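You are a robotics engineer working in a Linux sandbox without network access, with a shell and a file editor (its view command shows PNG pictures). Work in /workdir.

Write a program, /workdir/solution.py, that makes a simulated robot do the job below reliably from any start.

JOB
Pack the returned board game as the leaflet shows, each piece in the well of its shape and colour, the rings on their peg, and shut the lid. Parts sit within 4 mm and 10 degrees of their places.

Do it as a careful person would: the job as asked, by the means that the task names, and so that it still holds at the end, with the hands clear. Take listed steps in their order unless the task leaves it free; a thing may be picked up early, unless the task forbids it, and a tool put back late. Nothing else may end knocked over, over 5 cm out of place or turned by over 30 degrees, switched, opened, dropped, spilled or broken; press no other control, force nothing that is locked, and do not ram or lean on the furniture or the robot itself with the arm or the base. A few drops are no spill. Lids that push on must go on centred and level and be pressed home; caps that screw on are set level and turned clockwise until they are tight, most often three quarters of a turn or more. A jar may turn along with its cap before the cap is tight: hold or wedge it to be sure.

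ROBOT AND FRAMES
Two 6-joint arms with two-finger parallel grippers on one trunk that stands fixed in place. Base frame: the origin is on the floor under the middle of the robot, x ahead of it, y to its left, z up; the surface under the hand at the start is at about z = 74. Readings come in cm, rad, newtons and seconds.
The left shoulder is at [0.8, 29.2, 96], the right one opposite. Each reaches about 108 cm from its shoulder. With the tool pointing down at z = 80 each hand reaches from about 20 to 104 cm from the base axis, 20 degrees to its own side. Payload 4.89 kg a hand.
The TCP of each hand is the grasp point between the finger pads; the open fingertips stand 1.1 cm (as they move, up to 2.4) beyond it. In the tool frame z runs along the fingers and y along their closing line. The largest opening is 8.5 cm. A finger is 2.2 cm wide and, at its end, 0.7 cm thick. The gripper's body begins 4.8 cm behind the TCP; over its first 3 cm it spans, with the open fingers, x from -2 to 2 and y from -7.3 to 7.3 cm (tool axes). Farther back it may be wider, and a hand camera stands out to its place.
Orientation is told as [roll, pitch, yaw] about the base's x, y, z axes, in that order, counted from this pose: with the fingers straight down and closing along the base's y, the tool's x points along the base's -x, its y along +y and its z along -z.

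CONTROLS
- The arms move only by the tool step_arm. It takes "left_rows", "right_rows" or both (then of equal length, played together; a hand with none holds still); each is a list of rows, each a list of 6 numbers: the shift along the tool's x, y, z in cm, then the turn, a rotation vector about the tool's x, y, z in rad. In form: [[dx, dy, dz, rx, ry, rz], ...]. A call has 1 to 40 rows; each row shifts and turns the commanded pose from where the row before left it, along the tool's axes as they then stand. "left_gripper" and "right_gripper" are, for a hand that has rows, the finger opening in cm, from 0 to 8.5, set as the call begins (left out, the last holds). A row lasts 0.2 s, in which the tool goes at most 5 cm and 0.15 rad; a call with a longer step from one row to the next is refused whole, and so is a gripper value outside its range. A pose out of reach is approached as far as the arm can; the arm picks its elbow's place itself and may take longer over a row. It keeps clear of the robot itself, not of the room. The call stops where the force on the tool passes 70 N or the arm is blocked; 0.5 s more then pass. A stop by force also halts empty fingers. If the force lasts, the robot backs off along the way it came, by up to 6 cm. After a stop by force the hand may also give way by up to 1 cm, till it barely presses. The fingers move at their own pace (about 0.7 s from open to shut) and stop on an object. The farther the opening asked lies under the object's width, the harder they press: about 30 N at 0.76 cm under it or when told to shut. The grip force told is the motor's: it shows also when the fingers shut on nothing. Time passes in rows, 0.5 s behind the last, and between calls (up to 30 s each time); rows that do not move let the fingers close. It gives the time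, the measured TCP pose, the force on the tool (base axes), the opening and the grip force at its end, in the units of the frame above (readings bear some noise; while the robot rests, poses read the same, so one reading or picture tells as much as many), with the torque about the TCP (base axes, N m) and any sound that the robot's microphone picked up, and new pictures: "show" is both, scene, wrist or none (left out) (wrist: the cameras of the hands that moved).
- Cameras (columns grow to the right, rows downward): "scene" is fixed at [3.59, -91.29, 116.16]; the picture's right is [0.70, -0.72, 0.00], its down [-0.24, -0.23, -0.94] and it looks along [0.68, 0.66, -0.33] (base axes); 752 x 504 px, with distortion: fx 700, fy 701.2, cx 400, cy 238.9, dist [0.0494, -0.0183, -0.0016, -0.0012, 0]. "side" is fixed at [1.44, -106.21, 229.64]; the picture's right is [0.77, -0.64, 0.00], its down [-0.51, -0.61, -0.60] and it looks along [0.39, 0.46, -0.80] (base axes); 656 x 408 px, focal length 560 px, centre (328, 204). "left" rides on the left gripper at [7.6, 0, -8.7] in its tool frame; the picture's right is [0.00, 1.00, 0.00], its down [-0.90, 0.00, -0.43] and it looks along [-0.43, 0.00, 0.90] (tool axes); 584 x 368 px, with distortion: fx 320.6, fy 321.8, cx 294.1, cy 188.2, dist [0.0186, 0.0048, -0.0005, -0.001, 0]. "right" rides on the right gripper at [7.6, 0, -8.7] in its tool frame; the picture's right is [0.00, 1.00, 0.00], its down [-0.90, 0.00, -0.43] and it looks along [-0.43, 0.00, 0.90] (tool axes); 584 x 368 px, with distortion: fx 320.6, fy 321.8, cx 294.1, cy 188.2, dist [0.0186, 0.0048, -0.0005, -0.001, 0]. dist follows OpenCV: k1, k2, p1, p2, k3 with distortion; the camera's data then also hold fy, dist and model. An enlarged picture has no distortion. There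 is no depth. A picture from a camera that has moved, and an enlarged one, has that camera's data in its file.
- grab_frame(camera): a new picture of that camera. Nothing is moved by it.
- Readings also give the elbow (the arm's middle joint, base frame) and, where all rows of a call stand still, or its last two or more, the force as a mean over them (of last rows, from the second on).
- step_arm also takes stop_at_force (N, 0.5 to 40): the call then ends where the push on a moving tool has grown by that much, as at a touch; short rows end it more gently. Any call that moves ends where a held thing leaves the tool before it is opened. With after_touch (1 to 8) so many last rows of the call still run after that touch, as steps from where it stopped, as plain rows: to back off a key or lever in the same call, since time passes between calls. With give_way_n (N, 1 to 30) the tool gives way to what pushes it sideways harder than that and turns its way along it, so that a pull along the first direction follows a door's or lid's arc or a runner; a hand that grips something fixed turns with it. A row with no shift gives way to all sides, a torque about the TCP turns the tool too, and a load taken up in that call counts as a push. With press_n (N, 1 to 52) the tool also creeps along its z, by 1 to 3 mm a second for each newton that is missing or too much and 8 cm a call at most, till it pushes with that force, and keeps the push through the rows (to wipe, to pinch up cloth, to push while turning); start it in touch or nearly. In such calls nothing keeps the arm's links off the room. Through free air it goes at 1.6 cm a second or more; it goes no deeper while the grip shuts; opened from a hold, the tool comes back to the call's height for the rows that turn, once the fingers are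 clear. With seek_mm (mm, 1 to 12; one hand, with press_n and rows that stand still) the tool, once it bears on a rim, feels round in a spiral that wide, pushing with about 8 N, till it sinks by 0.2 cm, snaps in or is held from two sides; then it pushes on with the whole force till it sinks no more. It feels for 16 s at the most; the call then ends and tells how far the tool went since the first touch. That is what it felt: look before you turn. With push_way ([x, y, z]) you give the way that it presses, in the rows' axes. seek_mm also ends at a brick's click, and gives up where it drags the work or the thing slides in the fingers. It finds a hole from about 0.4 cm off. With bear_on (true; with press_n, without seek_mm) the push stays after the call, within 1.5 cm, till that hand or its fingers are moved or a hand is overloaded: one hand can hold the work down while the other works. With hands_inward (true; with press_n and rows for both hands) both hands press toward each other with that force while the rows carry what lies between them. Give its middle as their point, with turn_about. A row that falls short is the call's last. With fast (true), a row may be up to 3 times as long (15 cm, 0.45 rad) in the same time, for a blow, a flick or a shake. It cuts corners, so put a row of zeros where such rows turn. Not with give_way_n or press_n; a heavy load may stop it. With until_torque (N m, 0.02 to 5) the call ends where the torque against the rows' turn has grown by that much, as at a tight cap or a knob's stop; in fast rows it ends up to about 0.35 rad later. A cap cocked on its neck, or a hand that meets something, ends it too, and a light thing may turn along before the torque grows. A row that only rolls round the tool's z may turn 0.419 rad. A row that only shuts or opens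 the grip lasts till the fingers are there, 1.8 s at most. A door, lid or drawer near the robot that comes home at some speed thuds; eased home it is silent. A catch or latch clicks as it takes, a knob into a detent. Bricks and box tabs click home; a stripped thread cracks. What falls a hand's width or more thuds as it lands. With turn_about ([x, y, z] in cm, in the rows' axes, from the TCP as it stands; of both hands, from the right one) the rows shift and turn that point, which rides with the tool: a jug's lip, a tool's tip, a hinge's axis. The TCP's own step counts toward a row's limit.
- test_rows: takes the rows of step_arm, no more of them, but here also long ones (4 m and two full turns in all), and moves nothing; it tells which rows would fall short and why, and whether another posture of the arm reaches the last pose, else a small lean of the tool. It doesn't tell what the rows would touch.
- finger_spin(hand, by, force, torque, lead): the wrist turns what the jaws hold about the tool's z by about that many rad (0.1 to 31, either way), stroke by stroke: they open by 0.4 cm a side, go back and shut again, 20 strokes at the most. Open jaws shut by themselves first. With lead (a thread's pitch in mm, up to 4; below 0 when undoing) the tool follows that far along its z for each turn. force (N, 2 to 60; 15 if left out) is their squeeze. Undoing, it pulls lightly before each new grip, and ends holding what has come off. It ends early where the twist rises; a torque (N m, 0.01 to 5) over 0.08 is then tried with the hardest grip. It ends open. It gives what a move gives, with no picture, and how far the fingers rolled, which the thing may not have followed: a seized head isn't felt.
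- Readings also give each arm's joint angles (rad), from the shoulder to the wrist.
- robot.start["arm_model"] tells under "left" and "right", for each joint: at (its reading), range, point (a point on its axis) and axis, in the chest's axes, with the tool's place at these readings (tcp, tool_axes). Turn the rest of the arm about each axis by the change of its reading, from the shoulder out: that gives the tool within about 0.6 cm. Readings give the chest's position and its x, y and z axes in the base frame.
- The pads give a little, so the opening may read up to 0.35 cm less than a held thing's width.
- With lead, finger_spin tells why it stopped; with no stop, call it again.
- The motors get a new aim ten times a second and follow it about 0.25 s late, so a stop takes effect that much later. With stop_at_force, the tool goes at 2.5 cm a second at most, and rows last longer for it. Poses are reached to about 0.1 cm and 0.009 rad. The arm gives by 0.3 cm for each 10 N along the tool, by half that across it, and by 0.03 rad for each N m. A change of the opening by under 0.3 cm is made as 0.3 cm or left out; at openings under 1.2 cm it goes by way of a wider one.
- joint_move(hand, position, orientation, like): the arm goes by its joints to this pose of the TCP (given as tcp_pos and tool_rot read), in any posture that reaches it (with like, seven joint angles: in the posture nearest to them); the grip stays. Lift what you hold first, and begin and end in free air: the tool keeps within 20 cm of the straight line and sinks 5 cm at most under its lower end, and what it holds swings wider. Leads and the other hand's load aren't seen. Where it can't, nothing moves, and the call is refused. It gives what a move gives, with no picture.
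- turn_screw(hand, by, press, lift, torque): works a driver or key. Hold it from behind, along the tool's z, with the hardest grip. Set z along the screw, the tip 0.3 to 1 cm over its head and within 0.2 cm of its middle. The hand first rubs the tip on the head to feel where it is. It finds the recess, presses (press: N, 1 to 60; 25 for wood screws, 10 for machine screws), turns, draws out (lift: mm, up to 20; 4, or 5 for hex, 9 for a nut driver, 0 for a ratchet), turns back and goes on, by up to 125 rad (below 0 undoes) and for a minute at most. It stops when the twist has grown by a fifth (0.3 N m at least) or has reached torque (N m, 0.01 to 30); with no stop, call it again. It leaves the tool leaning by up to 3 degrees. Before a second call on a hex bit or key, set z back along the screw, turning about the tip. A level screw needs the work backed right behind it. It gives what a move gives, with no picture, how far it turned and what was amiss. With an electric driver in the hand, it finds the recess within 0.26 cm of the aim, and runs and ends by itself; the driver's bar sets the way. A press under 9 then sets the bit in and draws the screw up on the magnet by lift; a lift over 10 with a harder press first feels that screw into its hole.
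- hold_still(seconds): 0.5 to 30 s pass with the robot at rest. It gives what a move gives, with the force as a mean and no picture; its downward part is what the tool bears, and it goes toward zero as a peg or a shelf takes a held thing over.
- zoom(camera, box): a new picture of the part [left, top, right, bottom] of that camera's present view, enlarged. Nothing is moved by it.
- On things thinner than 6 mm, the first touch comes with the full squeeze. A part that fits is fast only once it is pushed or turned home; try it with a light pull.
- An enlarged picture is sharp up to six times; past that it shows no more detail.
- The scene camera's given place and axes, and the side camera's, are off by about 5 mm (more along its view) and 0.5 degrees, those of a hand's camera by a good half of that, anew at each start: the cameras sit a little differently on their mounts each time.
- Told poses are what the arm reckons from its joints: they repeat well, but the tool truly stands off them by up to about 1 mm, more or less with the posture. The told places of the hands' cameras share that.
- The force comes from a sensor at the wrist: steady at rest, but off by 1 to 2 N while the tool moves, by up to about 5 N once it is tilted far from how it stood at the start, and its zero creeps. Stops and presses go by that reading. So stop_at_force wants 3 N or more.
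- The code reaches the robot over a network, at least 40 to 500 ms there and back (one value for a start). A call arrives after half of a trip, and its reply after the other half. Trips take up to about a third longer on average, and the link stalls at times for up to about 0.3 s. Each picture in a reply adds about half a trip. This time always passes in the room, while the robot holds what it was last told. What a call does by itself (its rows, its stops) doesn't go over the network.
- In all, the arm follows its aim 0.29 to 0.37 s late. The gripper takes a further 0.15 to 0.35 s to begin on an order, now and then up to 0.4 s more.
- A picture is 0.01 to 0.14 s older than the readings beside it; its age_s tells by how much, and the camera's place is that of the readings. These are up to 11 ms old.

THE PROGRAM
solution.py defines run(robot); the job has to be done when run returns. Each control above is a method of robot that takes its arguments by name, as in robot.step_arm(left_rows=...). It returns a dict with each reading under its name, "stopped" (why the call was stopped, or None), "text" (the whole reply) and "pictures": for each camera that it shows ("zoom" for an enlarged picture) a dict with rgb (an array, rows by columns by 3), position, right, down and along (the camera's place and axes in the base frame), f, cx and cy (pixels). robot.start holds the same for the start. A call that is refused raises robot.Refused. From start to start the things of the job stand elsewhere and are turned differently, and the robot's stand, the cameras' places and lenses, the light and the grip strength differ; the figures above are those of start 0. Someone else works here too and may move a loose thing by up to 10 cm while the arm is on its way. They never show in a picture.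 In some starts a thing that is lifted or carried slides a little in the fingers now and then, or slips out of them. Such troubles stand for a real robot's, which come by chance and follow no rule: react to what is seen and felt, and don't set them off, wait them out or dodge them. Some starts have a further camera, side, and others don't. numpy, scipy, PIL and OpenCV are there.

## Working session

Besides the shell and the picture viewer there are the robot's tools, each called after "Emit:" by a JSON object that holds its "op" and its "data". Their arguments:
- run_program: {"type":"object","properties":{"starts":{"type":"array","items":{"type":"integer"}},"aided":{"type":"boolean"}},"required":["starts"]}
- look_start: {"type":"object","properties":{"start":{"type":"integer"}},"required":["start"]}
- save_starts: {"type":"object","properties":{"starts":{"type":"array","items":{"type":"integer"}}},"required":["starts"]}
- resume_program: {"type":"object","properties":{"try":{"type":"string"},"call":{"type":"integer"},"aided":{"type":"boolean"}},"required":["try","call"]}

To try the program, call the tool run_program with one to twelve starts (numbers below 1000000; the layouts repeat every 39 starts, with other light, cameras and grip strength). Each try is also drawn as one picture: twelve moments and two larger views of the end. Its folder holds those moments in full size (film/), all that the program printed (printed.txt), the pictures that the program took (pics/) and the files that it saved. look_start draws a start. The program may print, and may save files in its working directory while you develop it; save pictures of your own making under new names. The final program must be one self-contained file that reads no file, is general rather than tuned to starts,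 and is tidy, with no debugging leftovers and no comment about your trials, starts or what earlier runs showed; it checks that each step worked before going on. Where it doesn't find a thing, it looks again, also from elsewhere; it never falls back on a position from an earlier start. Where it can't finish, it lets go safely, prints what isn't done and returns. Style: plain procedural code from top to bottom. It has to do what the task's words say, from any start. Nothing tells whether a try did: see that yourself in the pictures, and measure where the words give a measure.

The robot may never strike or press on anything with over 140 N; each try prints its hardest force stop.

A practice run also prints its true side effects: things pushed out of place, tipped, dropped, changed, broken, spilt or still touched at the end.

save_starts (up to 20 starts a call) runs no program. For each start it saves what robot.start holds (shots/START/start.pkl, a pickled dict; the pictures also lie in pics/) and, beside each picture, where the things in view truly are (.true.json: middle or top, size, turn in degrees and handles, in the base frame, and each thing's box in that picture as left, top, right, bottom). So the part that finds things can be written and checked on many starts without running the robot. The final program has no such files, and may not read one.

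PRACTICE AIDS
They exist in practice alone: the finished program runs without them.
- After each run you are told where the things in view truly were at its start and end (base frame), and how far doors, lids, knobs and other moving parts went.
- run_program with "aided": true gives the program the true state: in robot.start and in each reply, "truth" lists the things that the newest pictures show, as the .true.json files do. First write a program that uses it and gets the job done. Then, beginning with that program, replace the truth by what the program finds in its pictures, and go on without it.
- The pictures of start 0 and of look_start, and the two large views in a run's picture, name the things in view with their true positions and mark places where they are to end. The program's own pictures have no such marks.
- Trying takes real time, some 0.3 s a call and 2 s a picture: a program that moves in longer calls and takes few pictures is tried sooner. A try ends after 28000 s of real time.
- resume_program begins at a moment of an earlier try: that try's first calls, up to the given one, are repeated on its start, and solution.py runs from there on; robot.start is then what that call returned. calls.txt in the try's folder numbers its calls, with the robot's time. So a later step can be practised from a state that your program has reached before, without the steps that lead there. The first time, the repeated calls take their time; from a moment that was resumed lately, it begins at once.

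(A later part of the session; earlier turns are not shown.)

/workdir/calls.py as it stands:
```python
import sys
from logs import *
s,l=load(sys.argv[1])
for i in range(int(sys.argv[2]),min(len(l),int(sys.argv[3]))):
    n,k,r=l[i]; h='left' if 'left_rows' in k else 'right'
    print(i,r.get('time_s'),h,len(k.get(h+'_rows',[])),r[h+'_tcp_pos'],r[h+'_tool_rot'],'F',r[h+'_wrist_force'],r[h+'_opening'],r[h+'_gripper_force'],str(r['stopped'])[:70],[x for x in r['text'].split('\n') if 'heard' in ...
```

```bash
cd /workdir && cat mk.sh && wc -l src/*.py && cat src/p8.py
```

```text
#!/bin/bash
cd /workdir; ./build.sh src/p4*.py src/p5.py src/p6.py src/p7.py src/p8.py src/p8b.py src/p9.py
   162 src/p1.py
   139 src/p2.py
   240 src/p3.py
   401 src/p4a.py
   133 src/p4b.py
   155 src/p5.py
   280 src/p6.py
   192 src/p7.py
   164 src/p8.py
   141 src/p8b.py
    73 src/p9.py
    11 src/t_run.py
    11 src/t_survey.py
  2102 total
# ---------------------------------------------------------------- the lid

CAGE, AJAR = 7.0, 0.2


def cage(hold, angle, depth=2.0):
    """The tool pose with an end of the lid loosely between the fingers, which reach so deep past its farther edge.

    A hold is the end, the distance from the hinge, the tool's lean and its swing, and the way round of the fingers.
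    """
    end, along, lean, swing, flip = hold
    lid = lid_pose(angle)
    z = (state["case"] @ pose(turn=swing * UP))[:3, 0] * -end * np.sin(lean) - UP * np.cos(lean)
    inward = unit(z - lid[:3, 1] * (z @ lid[:3, 1]))
    y = -end * np.cross(inward, lid[:3, 1])
    sine, cosine = -inward @ lid[:3, 2], y @ lid[:3, 2]
    tips = apply(lid, (end * OUTER[2, 0], -along, LID_TOP * (sine < 0))) + depth * inward
    tips += y * np.copysign(LID_TOP + depth * abs(sine), sine) / cosine / 2
    return frame(flip * y, z, tips - tip(CAGE) * z)


def lid_holds():
    """The hands and holds that can lead the open lid down till it is ajar, the best first."""
    holds = grid((-1, 1), (19.5, 16, 12), (0.96, 0.8), (0, -0.35, 0.35, -0.7, 0.7), (-1, 1))
    found = []
    for hand in HANDS:
        gaps = clearance(hand, np.array([cage(hold, state["open"], -3) for hold in holds]), CAGE, obstacles(hand))
        plays, yaws = [], []
        for angle in np.linspace(state["open"], AJAR, 10):
            tools = np.array([cage(hold, angle) for hold in holds])
            gaps = np.minimum(gaps, supposing({"lid": angle}, lambda: clearance(hand, tools, CAGE, obstacles(hand))))
            plays.append(links(hand, tools)[1])
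            yaws.append(stances_of(hand, tools)[:, 5])
        costs = -0.3 * holds[:, 1] - 5 * holds[:, 2] + 2 * abs(holds[:, 3]) - 0.5 * np.min(plays, 0).clip(max=6)
        good = (gaps > 0.15) & (abs(np.diff(yaws, axis=0)).max(0) < 1)
        found += [(cost, hand, hold) for cost, hold in zip(costs[good], holds[good])]
    return [(hand, hold) for _, hand, hold in sorted(found, key=lambda entry: entry[0])]


def swing_lid(hand, hold, start, end):
    shares = (1 - np.cos(np.linspace(0, np.pi, 39))) / 2
    return play_rows(hand, [cage(hold, start + (end - start) * share) for share in shares[1:]], stop_at_force=18)


def lower_lid(hand, hold):
    """Take the open lid between the fingers and lead it down till it is ajar. Tells whether it is seen to be so."""
    if not go(hand, cage(hold, state["lid"], -3), CAGE):
        return False
    if not feel(hand, cage(hold, state["lid"]), 0.5, 8):
        let_go_of_lid(hand)
        return False
    if swing_lid(hand, hold, state["lid"], AJAR):
        view = picture(hand)
        support = measure_lid([view], [AJAR - 0.04])[1]
        inside = refine([view], state["case"], case_marks, (0.3, 0.3, 0, 0, 0, 0.01), (0.5, 0.3, 0.2, 0.12))[2]
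        print("   ajar", round(support, 2), round(inside, 2))  # DEV
        if support > inside:
            state["lid"], state["lid holders"] = AJAR, {hand: tool(hand)}
            return True
    raise_lid(hand, hold)
    return False


def raise_lid(hand, hold):
    """Lead the lid back till it rests open, and let go of it."""
    now = min(np.arange(AJAR, state["open"], 0.01), key=lambda angle: apart(cage(hold, angle), tool(hand))[0])
    state["lid holders"] = {hand: tool(hand)}
    go(other(hand), home(other(hand)))
    swing_lid(hand, hold, now, state["open"])
    let_go_of_lid(hand)


def let_go_of_lid(hand):
    """Draw the fingers off the open lid, and see where it and the case stand."""
    glide(hand, tool(hand) @ pose(-6 * UP))
    state["lid"], state["lid holders"] = state["open"], {}
    views = close_views(apply(state["case"], (0, 5, 2)), apply(lid_pose(state["open"]), LID), 1)
    for view in views:
        follow_case(view)
    angle, support = measure_lid(views, state["open"] - np.array([0, 0.1, 0.2]))
    print("   raised", round(np.degrees(angle), 1), round(np.degrees(state["open"]), 1), round(support, 2))  # DEV
    if support > 0.5 and not state["case lost"]:
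        state["lid"] = angle


def clear_behind(place):
    """One hand holds the lid low, while the other brings out what the open lid hides or bars."""
    behind = state["cells"][state["unseen"] & (norm(state["cells"] - apply(state["case"], (0, 19, 1)), axis=1) < 24)
                            & (apply(inv(state["case"]), state["cells"])[:, 1] > 14)]
    stuck = [piece for piece in loose() if not picks(piece)]
    if any(over_case(middle_of(piece)) for piece in loose(place)):
        return False
    best = 0, None, None
    for hand, hold in {(hand, *hold[[0, 3, 4]]): (hand, hold) for hand, hold in lid_holds()[::-1]}.values():
        scene = {"lid": AJAR, "lid holders": {hand: cage(hold, AJAR)}}
        merit = sum(supposing(scene, lambda: min(len(picks(piece)), 30) ** 0.3) * (5 if piece["kind"] == place["kind"] else 1)
                    for piece in stuck)
        if not loose(place) and len(behind):
            merit += 5 * supposing(scene, lambda: min(len(vantages(behind.mean(0), behind)), 30) ** 0.3)
        best = max(best, (merit * (1 + hold[1] / 200), hand, hold), key=lambda entry: entry[0])
    _, hand, hold = best
    print("   behind", len(stuck), len(behind), best)  # DEV
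    if not hand or not lower_lid(hand, hold):
        return False
    view = view_from(vantages(behind.mean(0), behind)) if len(behind) else None
    if view:
        notice(view)
    for _ in range(10):
        search(place)
        stuck = supposing({"lid": state["open"], "lid holders": {}}, lambda: [piece for piece in loose() if not picks(piece)])
        plans = ((piece, wanted, relay(piece, picks(piece), wanted)) for piece in stuck for wanted in places_for(piece)[:1])
        piece, wanted, plan = next((entry for entry in plans if entry[2]), (None, None, None))
        if not plan:
            break
        if take(piece, plan):
            deliver(plan, wanted)
    raise_lid(hand, hold)
    return True


def ease_home(hand, hold):
    """Slide the lower fingertip down past the wall's edge, so that it bears the lid till the gap has closed."""
    end, along, _, _, flip = hold
    T = cage(hold, AJAR)
    ends = apply(inv(T) @ lid_pose(0), [(end * OUTER[2, 0], -along + aside, 0) for aside in (-5, 5)])
    edge = np.array([ends[0] + (ends[1] - ends[0]) * (x - ends[0, 0]) / (ends[1] - ends[0])[0] for x in (-1.1, 1.1)])
    _, y, z = edge[edge[:, 2].argmin()] + 0.5 * UP
    last = T @ pose((0, y + flip * (CAGE / 2 - 0.6), z - tip(CAGE)))
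    return (feel(hand, T @ pose((z - tip(CAGE)) * UP), 0.2, 12) and feel(hand, last, 0.1, 12)
            and glide(hand, last @ pose(-4 * UP)))


def lid_is_shut():
    """Touch the lid near its front edge, and tell by the height whether it is shut."""
    tools = tools_at([[*apply(state["case"], (x, y, WALL + LID_TOP + tip(0) + 2)), 0, 0, yaw]
                      for y in (-8, -2) for x in (0, -11, 11) for yaw in (0, np.pi / 2)])
    choices = [(hand, T) for hand in HANDS for T in tools[clearance(hand, tools, 0, obstacles(hand)) > 1]]
    for hand, T in sorted(choices, key=lambda choice: apart(tool(choice[0]), home(choice[0]))[0] < 2)[:3]:
        if go(hand, shifted(T, 3 * UP), 0):
            feel(hand, shifted(T, -2.6 * UP), 0.2, 4)
            gap = tool(hand)[2, 3] - (T[2, 3] - 2)
            print("   gap", gap)  # DEV
            glide(hand, shifted(T, 6 * UP))
            return abs(gap) < 0.4
    return False


def shut_lid():
    for attempt in range(4):
        if state["case lost"]:
            seek_case()
        holds = lid_holds()
        if not holds:
            break
        hand, hold = holds[4 * attempt % len(holds)]
        print("   lid", hand, hold)  # DEV
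        if lower_lid(hand, hold):
            state["lid"], state["lid holders"] = 0.0, {}
            ease_home(hand, hold)
            return lid_is_shut()
        print("LID failed", state["reading"]["stopped"])  # DEV
    return False
```

```bash
cd /workdir && cat src/p8b.py src/p9.py && cat resume.sh && cat dev.py
```

```text
# ---------------------------------------------------------------- making room

WALL_PINCHES = [(np.eye(3)[axis], 0.55, (x, y, 2.4), 0.6, 0) for axis, x, y in
                [(0, end * 16.33, y) for end in (-1, 1) for y in (-6, 0, 6)] + [(1, x, -10.83) for x in (-10, 0, 10)]]


def effort(place):
    """The cost of the easiest way to set a piece into this place in its turn; infinite if there is none."""
    before = itertools.takewhile(lambda earlier: earlier is not place, PLACES)
    seated = [{**earlier, "pose": state["case"] @ earlier["pose"]} for earlier in before]
    T = state["case"] @ place["pose"]
    holds, widths, costs = map(np.array, zip(*grasps(T, SHAPES[place["kind"]]["pinches"])))
    return min((costs + stroke_costs(hand, T @ holds, (widths + SNUG).round(1), UP * (CARRY - T[2, 3]),
                                     supposing({"pieces": seated}, lambda: obstacles(hand)))).min() for hand in HANDS)


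def draw_case(place):
    """Where no hand can reach this place, draw the case a little nearer by its wall, and turn it a little."""
    def efforts(T, places):
        return supposing({"case": T}, lambda: sum(min(effort(place), 30) for place in places))

    start = state["case"]
    if efforts(start, [place]) < 8:
        return False
    goals = [shifted(state["first case"] @ pose(turn=yaw * UP), (*shift, 0))
             for yaw in np.linspace(-0.38, 0.38, 5) for shift in polygon(12, 4.0)[4:9]]
    goals = [T for T in goals if efforts(T, [place]) < 8]
    if not goals:
        return False
    goal = min(goals, key=lambda T: efforts(T, [place for place in PLACES if not filled(place)]))
    way = [shifted(start @ pose(turn=share * turn_of(inv(start) @ goal)), share * (goal - start)[:3, 3])
           for share in (1 - np.cos(np.linspace(0, np.pi, 30))) / 2]
    swept = solid(np.vstack([apply(T, prism(rectangle(33.2, 27) + [0, 2.4], -9, 9)) for T in way[::7]]))
    print("   draw", (goal - start)[:2, 3].round(1), turn_of(inv(start) @ goal).round(2))  # DEV
    for piece in loose():
        if outside(swept, body_of(piece)["corners"]).min() < 1.5:
            barred = state["unseen"] | (outside(swept, state["cells"]) < 7)
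            plan = supposing({"unseen": barred}, lambda: relay(piece, picks(piece), None))
            if plan and take(piece, plan):
                deliver(plan, places_for(piece)[0])
    holds, _, costs = map(np.array, zip(*grasps(start, WALL_PINCHES)))
    costs = {hand: costs + sum(stroke_costs(hand, T @ holds, np.full(len(holds), 2.2), 6 * UP,
                                            supposing({"case": T}, lambda: obstacles(hand)))
                               for T in (start, goal)) for hand in HANDS}
    hand = min(HANDS, key=lambda hand: costs[hand].min())
    hold = holds[costs[hand].argmin()]
    print("   hold", hand, hold[:3, 3].round(1), round(costs[hand].min(), 1))  # DEV
    if costs[hand].min() == np.inf or not go(hand, shifted(start @ hold, 6 * UP), 2.2):
        return False
    if feel(hand, start @ hold, 0.4):
        set_fingers(hand, 0)
        play_rows(hand, [T @ hold for T in way], stop_at_force=20)
        move_case(min(way, key=lambda T: apart(T @ hold, tool(hand))[0]))
        set_fingers(hand, 2.2)
    glide(hand, shifted(tool(hand), 6 * UP), 2)
    seek_case()
    return True


def set_aside(place):
    """Put a neighbour on the table that keeps the fingers from a piece for this place."""
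    for piece in loose(place):
        near = [known for known in state["pieces"] if 0 < norm(middle_of(known) - middle_of(piece)) < 9
                and not (known["place"] and known["kind"] == "ring")]
        gains = [supposing({"pieces": [kept for kept in state["pieces"] if kept is not known]}, lambda: len(picks(piece)))
                 - 2 * len(picks(piece)) for known in near]
        print("   aside", [known["kind"] for known in near], gains)  # DEV
        for neighbour in [near[n] for n in np.argsort(gains)[::-1] if gains[n] > 2]:
            plan = relay(neighbour, picks(neighbour), None)
            if plan and take(neighbour, plan):
                deliver(plan, places_for(neighbour)[0])
                examine_again(piece)
                return True
    return False


def shoves(piece):
    """Short level moves after which the piece could be gripped, the most promising first."""
    points, inside = apply(piece["pose"], SHAPES[piece["kind"]]["skin"][:, :3]), over_case(middle_of(piece))

    def sunk(bodies, move):
        return np.any([outside(body, points + move) < -0.1 for body in bodies], 0).mean()

    found = []
    for way in prism(polygon(12, 1), 0) @ state["case"][:3, :3].T:
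        lengths = list(itertools.takewhile(lambda length: sunk(things(piece), length * way) < sunk(things(piece), 0) + 0.04,
                                           np.arange(0.5, 3.1 if inside else 6.1, 0.5)))
        if len(lengths) > 1 and outside(state["top"], middle_of(piece) + lengths[-1] * way) < -3:
            move = lengths[-1] * way
            moved = {**piece, "pose": shifted(piece["pose"], move)}
            pieces = [moved if known is piece else known for known in state["pieces"]]
            merit = sum(min(supposing({"pieces": pieces, "lid": lid}, lambda: len(picks(moved))), 100) ** 0.3
                        for lid in ([state["lid"]] if inside else [state["lid"], AJAR]))
            if merit or inside:
                found.append((merit - 12 * sunk(case_bodies(TRAY), move) + state["dice"].random(), move))
    return [move for _, move in sorted(found, key=lambda entry: -entry[0])]


def touches(piece, move):
    """The best way to make this move with the shut fingertips: its cost, hand and tool pose, and whether from on top."""
    skin, T = SHAPES[piece["kind"]]["skin"], piece["pose"]
    points, normals = apply(T, skin[:, :3]), skin[:, 3:] @ T[:3, :3].T
    aside, height = abs((points - middle_of(piece)) @ np.cross(unit(move), UP)), points[:, 2] - foot(piece, T)
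    on_top, behind = normals[:, 2] > 0.85, (normals @ unit(move) < -0.6) & (normals[:, 2] > -0.1)
    chosen = state["dice"].permutation(np.flatnonzero((on_top | behind) & (aside < 1.3) & (height < 3)))[:30]
    leans = np.vstack([[0, 0], polygon(8, 0.45), polygon(16, 0.85)])
    turned = tools_at([[0, 0, 0, *lean, yaw] for lean in leans for yaw in np.arange(12) * np.pi / 6])
    ends = prism(rectangle(2.2, 1.4), tip(0)) @ turned[:, :3, :3].transpose(0, 2, 1)
    tools = np.tile(turned, (len(chosen), 1, 1, 1))
    for n, poses in zip(chosen, tools):
        shares = np.exp(-8 * ends @ normals[n])[..., None]
        poses[:, :3, 3] = points[n] + 0.25 * normals[n] - (shares * ends).sum(1) / shares.sum(1)
    tools, chosen, best = tools.reshape(-1, 4, 4), np.repeat(chosen, len(turned)), (np.inf, None, None, None)
    for hand in free_hands() if len(chosen) else ():
        costs = (3 * on_top + 2 * aside + 0.6 * height)[chosen] + 3 * (1 + tools[:, 2, 2])
        for share in (0, 0.5, 1):
            live = costs < np.inf
            costs[live] += stroke_costs(hand, pose(share * move) @ tools[live], np.zeros(live.sum()), 6 * UP,
                                        obstacles(hand, piece if share else None)) / 2
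        n = costs.argmin()
        best = min(best, (costs[n], hand, tools[n], on_top[chosen[n]]), key=lambda entry: entry[0])
    return best


def nudge(place):
    """Push or draw a piece that can't be gripped where it lies to a spot where it can."""
    for piece in loose(place):
        for move in shoves(piece)[:5]:
            _, hand, T, on_top = touches(piece, move)
            if hand and go(hand, shifted(T, 6 * UP), 0):
                free = feel(hand, shifted(T, 1.5 * UP), 0.5) and feel(hand, shifted(T, -0.9 * on_top * UP), 0.15, 4)
                T = tool(hand)
                push = {"stop_at_force": 6} if free else {"press_n": 4, "push_way": (-T[2, :3]).tolist()}
                play_rows(hand, [shifted(T, share * move) for share in np.linspace(0.07, 1.05, 15)], **push)
                print("   nudge", hand, on_top, free, (move @ state["case"][:3, :3]).round(1), ((tool(hand) - T)[:3, 3] @ state["case"][:3, :3]).round(1), str(state["reading"]["stopped"])[:40])  # DEV
                glide(hand, shifted(tool(hand), 6 * UP), 2)
                examine_again(piece)
                return True
    return False


# ---------------------------------------------------------------- the job

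def look_closer(place):
    pieces = loose(place)
    for piece in pieces:
        examine_again(piece)
    return bool(pieces)


def look_in_case(place):
    return not loose(place) and any(examine(place["kind"], place["colour"], apply(state["case"], (x, 0, 0)))
                                    for x in (-8, 8))


def look_everywhere(place):
    if loose(place):
        return False
    state["unseen"][:] = True
    state["last seen"].setdefault(place["colour"], state["case"][:3, 3])
    return True


def pack(place):
    """Bring a piece into this place. Where none is found or none can be brought, try the remedies in turn."""
    print(place["colour"], place["kind"], state["reading"]["time_s"])  # DEV
    remedies = [draw_case, clear_behind, look_closer, nudge, set_aside, nudge, look_in_case, look_everywhere] * 2
    for state["tries"] in range(18):
        if state["case lost"]:
            seek_case()
        if filled(place) or not remedies:
            break
        piece, plan = best_plan(place) if search(place) else (None, None)
        if plan and take(piece, plan):
            deliver(plan, place)
        if not plan:
            print("   no plan", [(piece["pose"][:2, 3].round(), round(piece["score"], 2)) for piece in loose(place)])  # DEV
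        while not plan and remedies and not remedies.pop(0)(place):
            pass


def check_case():
    """Look at the packed case from several sides, and make sure of every piece in it."""
    views = close_views(apply(state["case"], (0, 0, 5)), apply(state["case"], prism(grown(INNER, -3), 3)), 3)
    for view in views:
        follow_case(view)
    for piece in [piece for piece in state["pieces"] if piece["place"]]:
        covered = any(norm(middle_of(known) - middle_of(piece) - UP) < 0.5 for known in state["pieces"])
        if not covered and sum(len(piece_marks(piece["kind"], covers(piece))(view, piece["pose"])) for view in views) > 25:
            check_seat(piece, views)


def run(robot):
    state.update(robot=robot, reading=robot.start, pieces=[], scenery=[], tint={}, lid=np.radians(115), tries=0,
                 mount={hand: np.eye(4) for hand in HANDS}, load=dict.fromkeys(HANDS), dice=np.random.default_rng(0))
    state.update({"lid holders": {}, "last seen": {}, "case lost": False})
    if not survey():
        print("Not done: the case was not found.")
        return
    print(len(state["pieces"]), "pieces")  # DEV
    for _ in range(3):
        for place in PLACES:
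            if not filled(place):
                pack(place)
        check_case()
        if all(map(filled, PLACES)):
            break
    missing = [place for place in PLACES if not filled(place)]
    for place in missing:
        print(f"Not done: the {place['colour']} {place['kind']} is not in its place.")
    if missing or not shut_lid():
        print("Not done: the lid is not shut.")
    for hand in HANDS:
        go(hand, home(hand))
#!/bin/bash
# usage: resume.sh RUN PICTURECALL 'python body'
cd /workdir
cat > /tmp/t_res.py <<F
def run(robot):
    import pickle
    state.update(pickle.loads(pickle.load(open("/workdir/runs/$1/states.pkl", "rb"))[$2]))
    state.update(robot=robot, reading=robot.start); state.setdefault("lid holders", {})
    for p in state["pieces"]:
        if p["place"]: p["place"] = [q for q in PLACES if np.allclose(q["pose"], p["place"]["pose"])][0]
    lenses = pickle.load(open("/workdir/runs/$1/log.pkl", "rb"))[0]["pictures"]
    robot.start["pictures"] = lenses
$(echo "$3" | sed 's/^/    /')
F
./build.sh src/p4*.py src/p5.py src/p6.py src/p7.py src/p8.py src/p8b.py src/p9.py /tmp/t_res.py


# ---- development recorder
import pickle as _pickle, traceback as _tb, time as _time, builtins as _b
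_run = run
BUDGET = 1000
_out = open("dev.txt", "w")
def print(*a):
    text = " ".join(str(x) for x in a)
    _out.write(text + "\n"); _out.flush()
    if text[:1].isupper(): _b.print(text)
class _Recorder:
    def __init__(s, robot): s._r = robot; s.start = robot.start; s.Refused = robot.Refused; s.t0 = _time.time(); s.log = []; s.states = {}
    def __getattr__(s, name):
        f = getattr(s._r, name)
        def call(**k):
            if len(s.log) > BUDGET or _time.time() - s.t0 > BUDGET * 2.6: raise RuntimeError("budget")
            r = f(**k); q = dict(r)
            if "heard" in r["text"]: _out.write(f"  <call {len(s.log)}: {[x for x in r['text'].splitlines() if 'heard' in x]}>\n")
            if r.get("stopped") and "as much as was asked" not in r["stopped"]: _out.write(f"  <call {len(s.log)}: {r['stopped'][:90]}>\n")
            if q.get("pictures"):
                q["pictures"] = {c: {a: (cv2.imencode(".png", b)[1] if a == "rgb" else b) for a, b in p.items()} for c, p in q["pictures"].items()}
                _out.write(f"  [picture at call {len(s.log)}, t {r.get('time_s')}]\n")
                s.states[len(s.log)] = _pickle.dumps({a: b for a, b in state.items() if a not in ("robot", "reading", "fits")})
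            s.log.append((name, k, q)); return r
        return call
def run(robot):
    r = _Recorder(robot); t = _time.time()
    try: _run(r)
    except Exception: print("CRASH", "budget" if "budget" in _tb.format_exc()[-30:] else _tb.format_exc()[-700:])
    print("Took", round(_time.time() - t), "s real,", len(r.log), "calls")
    _pickle.dump((robot.start, r.log), open("log.pkl", "wb")); _pickle.dump(r.states, open("states.pkl", "wb"))

DROP = DROPS
_deliver, _dropped = deliver, set()
def deliver(plan, place):
    rng = np.random.default_rng(int(state["case"][0, 3] * 1000) + len(state["robot"].log))
    hand = plan["hand"]; piece = state["load"][hand]
    if id(place) not in _dropped and sits_in(place, plan["goal"]) and holding(hand):
        _dropped.add(id(place))
        if rng.random() < DROP:
            for _ in range(8):
                goal = shifted(raised(piece, plan["goal"]) @ piece["grasp"], (*rng.normal(size=2) * 2.5, 0))
                if over_case(goal[:3, 3]) and clearance(hand, goal[None], 4.0, obstacles(hand, piece))[0] > 0.5:
                    go(hand, goal); print("   TESTDROP"); set_fingers(hand, plan["width"] + 1.0); break
    return _deliver(plan, place)
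```

```bash
cd /workdir && ls runs | tail -20 && python3 calls.py 018_start23 56 75 2>&1 | cut -c1-260; cat build.sh
```

```text
016_start13
016_start14
016_start15
016_start16
016_start19
016_start20
016_start9
017_start0
017_start11
017_start17
017_start18
017_start21
017_start22
017_start23
017_start24
017_start30
017_start33
017_start35
017_start38
018_start23
56 998.3 right 11 [83.71, -2.18, 78.05] [0.005, -0.285, 1.643] F [-0.1, -0.2, 0.7] 3.64 23.5 stopped in row 11 (right hand): the force on the tool changed by as mu []
57 1000.5 right 5 [83.71, -2.19, 78.05] [0.005, -0.285, 1.643] F [-0.3, -0.2, -0.5] 4.12 0.0 None []
58 1002.8 right 7 [83.71, -2.18, 83.77] [0.005, -0.285, 1.643] F [0.0, -0.9, -0.7] 4.15 0.0 None []
59 1003.8 right 1 [83.71, -2.19, 83.76] [0.005, -0.285, 1.643] F [0.1, -0.6, -0.7] 4.15 0.1 None []
60 1012.1 right 34 [39.82, -51.95, 105.86] [0.005, 0.002, -0.403] F [-0.3, -0.1, -0.3] 4.15 0.1 None []
61 1019.7 left 34 [99.38, 20.46, 94.92] [0.553, 0.836, 2.681] F [0.3, -2.9, -2.0] 7.03 0.2 None []
62 1022.7 left 11 [100.9, 15.44, 94.32] [0.55, 0.827, 2.683] F [0.6, -2.4, -2.0] 7.03 0.1 None []
63 1039.0 left 38 [71.87, 13.51, 82.67] [-0.958, -0.024, 0.396] F [0.1, -2.7, -2.7] 7.03 0.3 None []
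64 1040.0 left 1 [71.87, 13.51, 82.67] [-0.958, -0.024, 0.396] F [0.3, -2.6, -3.0] 7.03 0.6 None []
65 1041.7 left 2 [71.86, 13.3, 82.48] [-0.962, -0.028, 0.394] F [0.2, 0.7, -3.7] 7.08 2.5 None []
66 1049.1 left 33 [71.22, 14.92, 79.81] [-0.965, -0.028, 0.401] F [2.4, -5.1, 0.8] 7.12 0.1 None []
67 1050.7 left 4 [69.98, 18.05, 82.01] [-0.956, -0.024, 0.396] F [0.2, -2.4, -1.9] 7.03 0.1 None ['heard: thud']
68 1053.3 left 8 [69.16, 13.21, 86.49] [-0.563, 0.078, 0.322] F [0.4, -1.1, -0.5] 0.0 31.6 None []
69 1056.4 left 11 [72.71, -1.19, 87.56] [-0.003, 0.004, -0.004] F [-0.6, -0.5, 0.6] 0.0 31.7 None []
70 1062.4 left 28 [72.72, -1.24, 82.77] [0.002, -0.004, -0.004] F [0.1, -1.0, 1.9] 0.0 30.4 stopped in row 27 (left hand): the force on the tool changed by as muc []
71 1064.4 left 6 [72.77, -1.17, 90.6] [0.005, 0.0, 0.004] F [-0.6, -0.7, 0.2] 0.0 31.7 None []
#!/bin/bash
# joins the parts and the recorder; DROPS = share of test drops
cd /workdir; cat src/p1.py src/p2.py src/p3.py "$@" dev.py | sed "s/DROP = DROPS/DROP = ${DROPS:-0}/; s/^BUDGET = 1000/BUDGET = ${BUDGET:-1000}/" > solution.py; python3 -m py_compile solution.py
```

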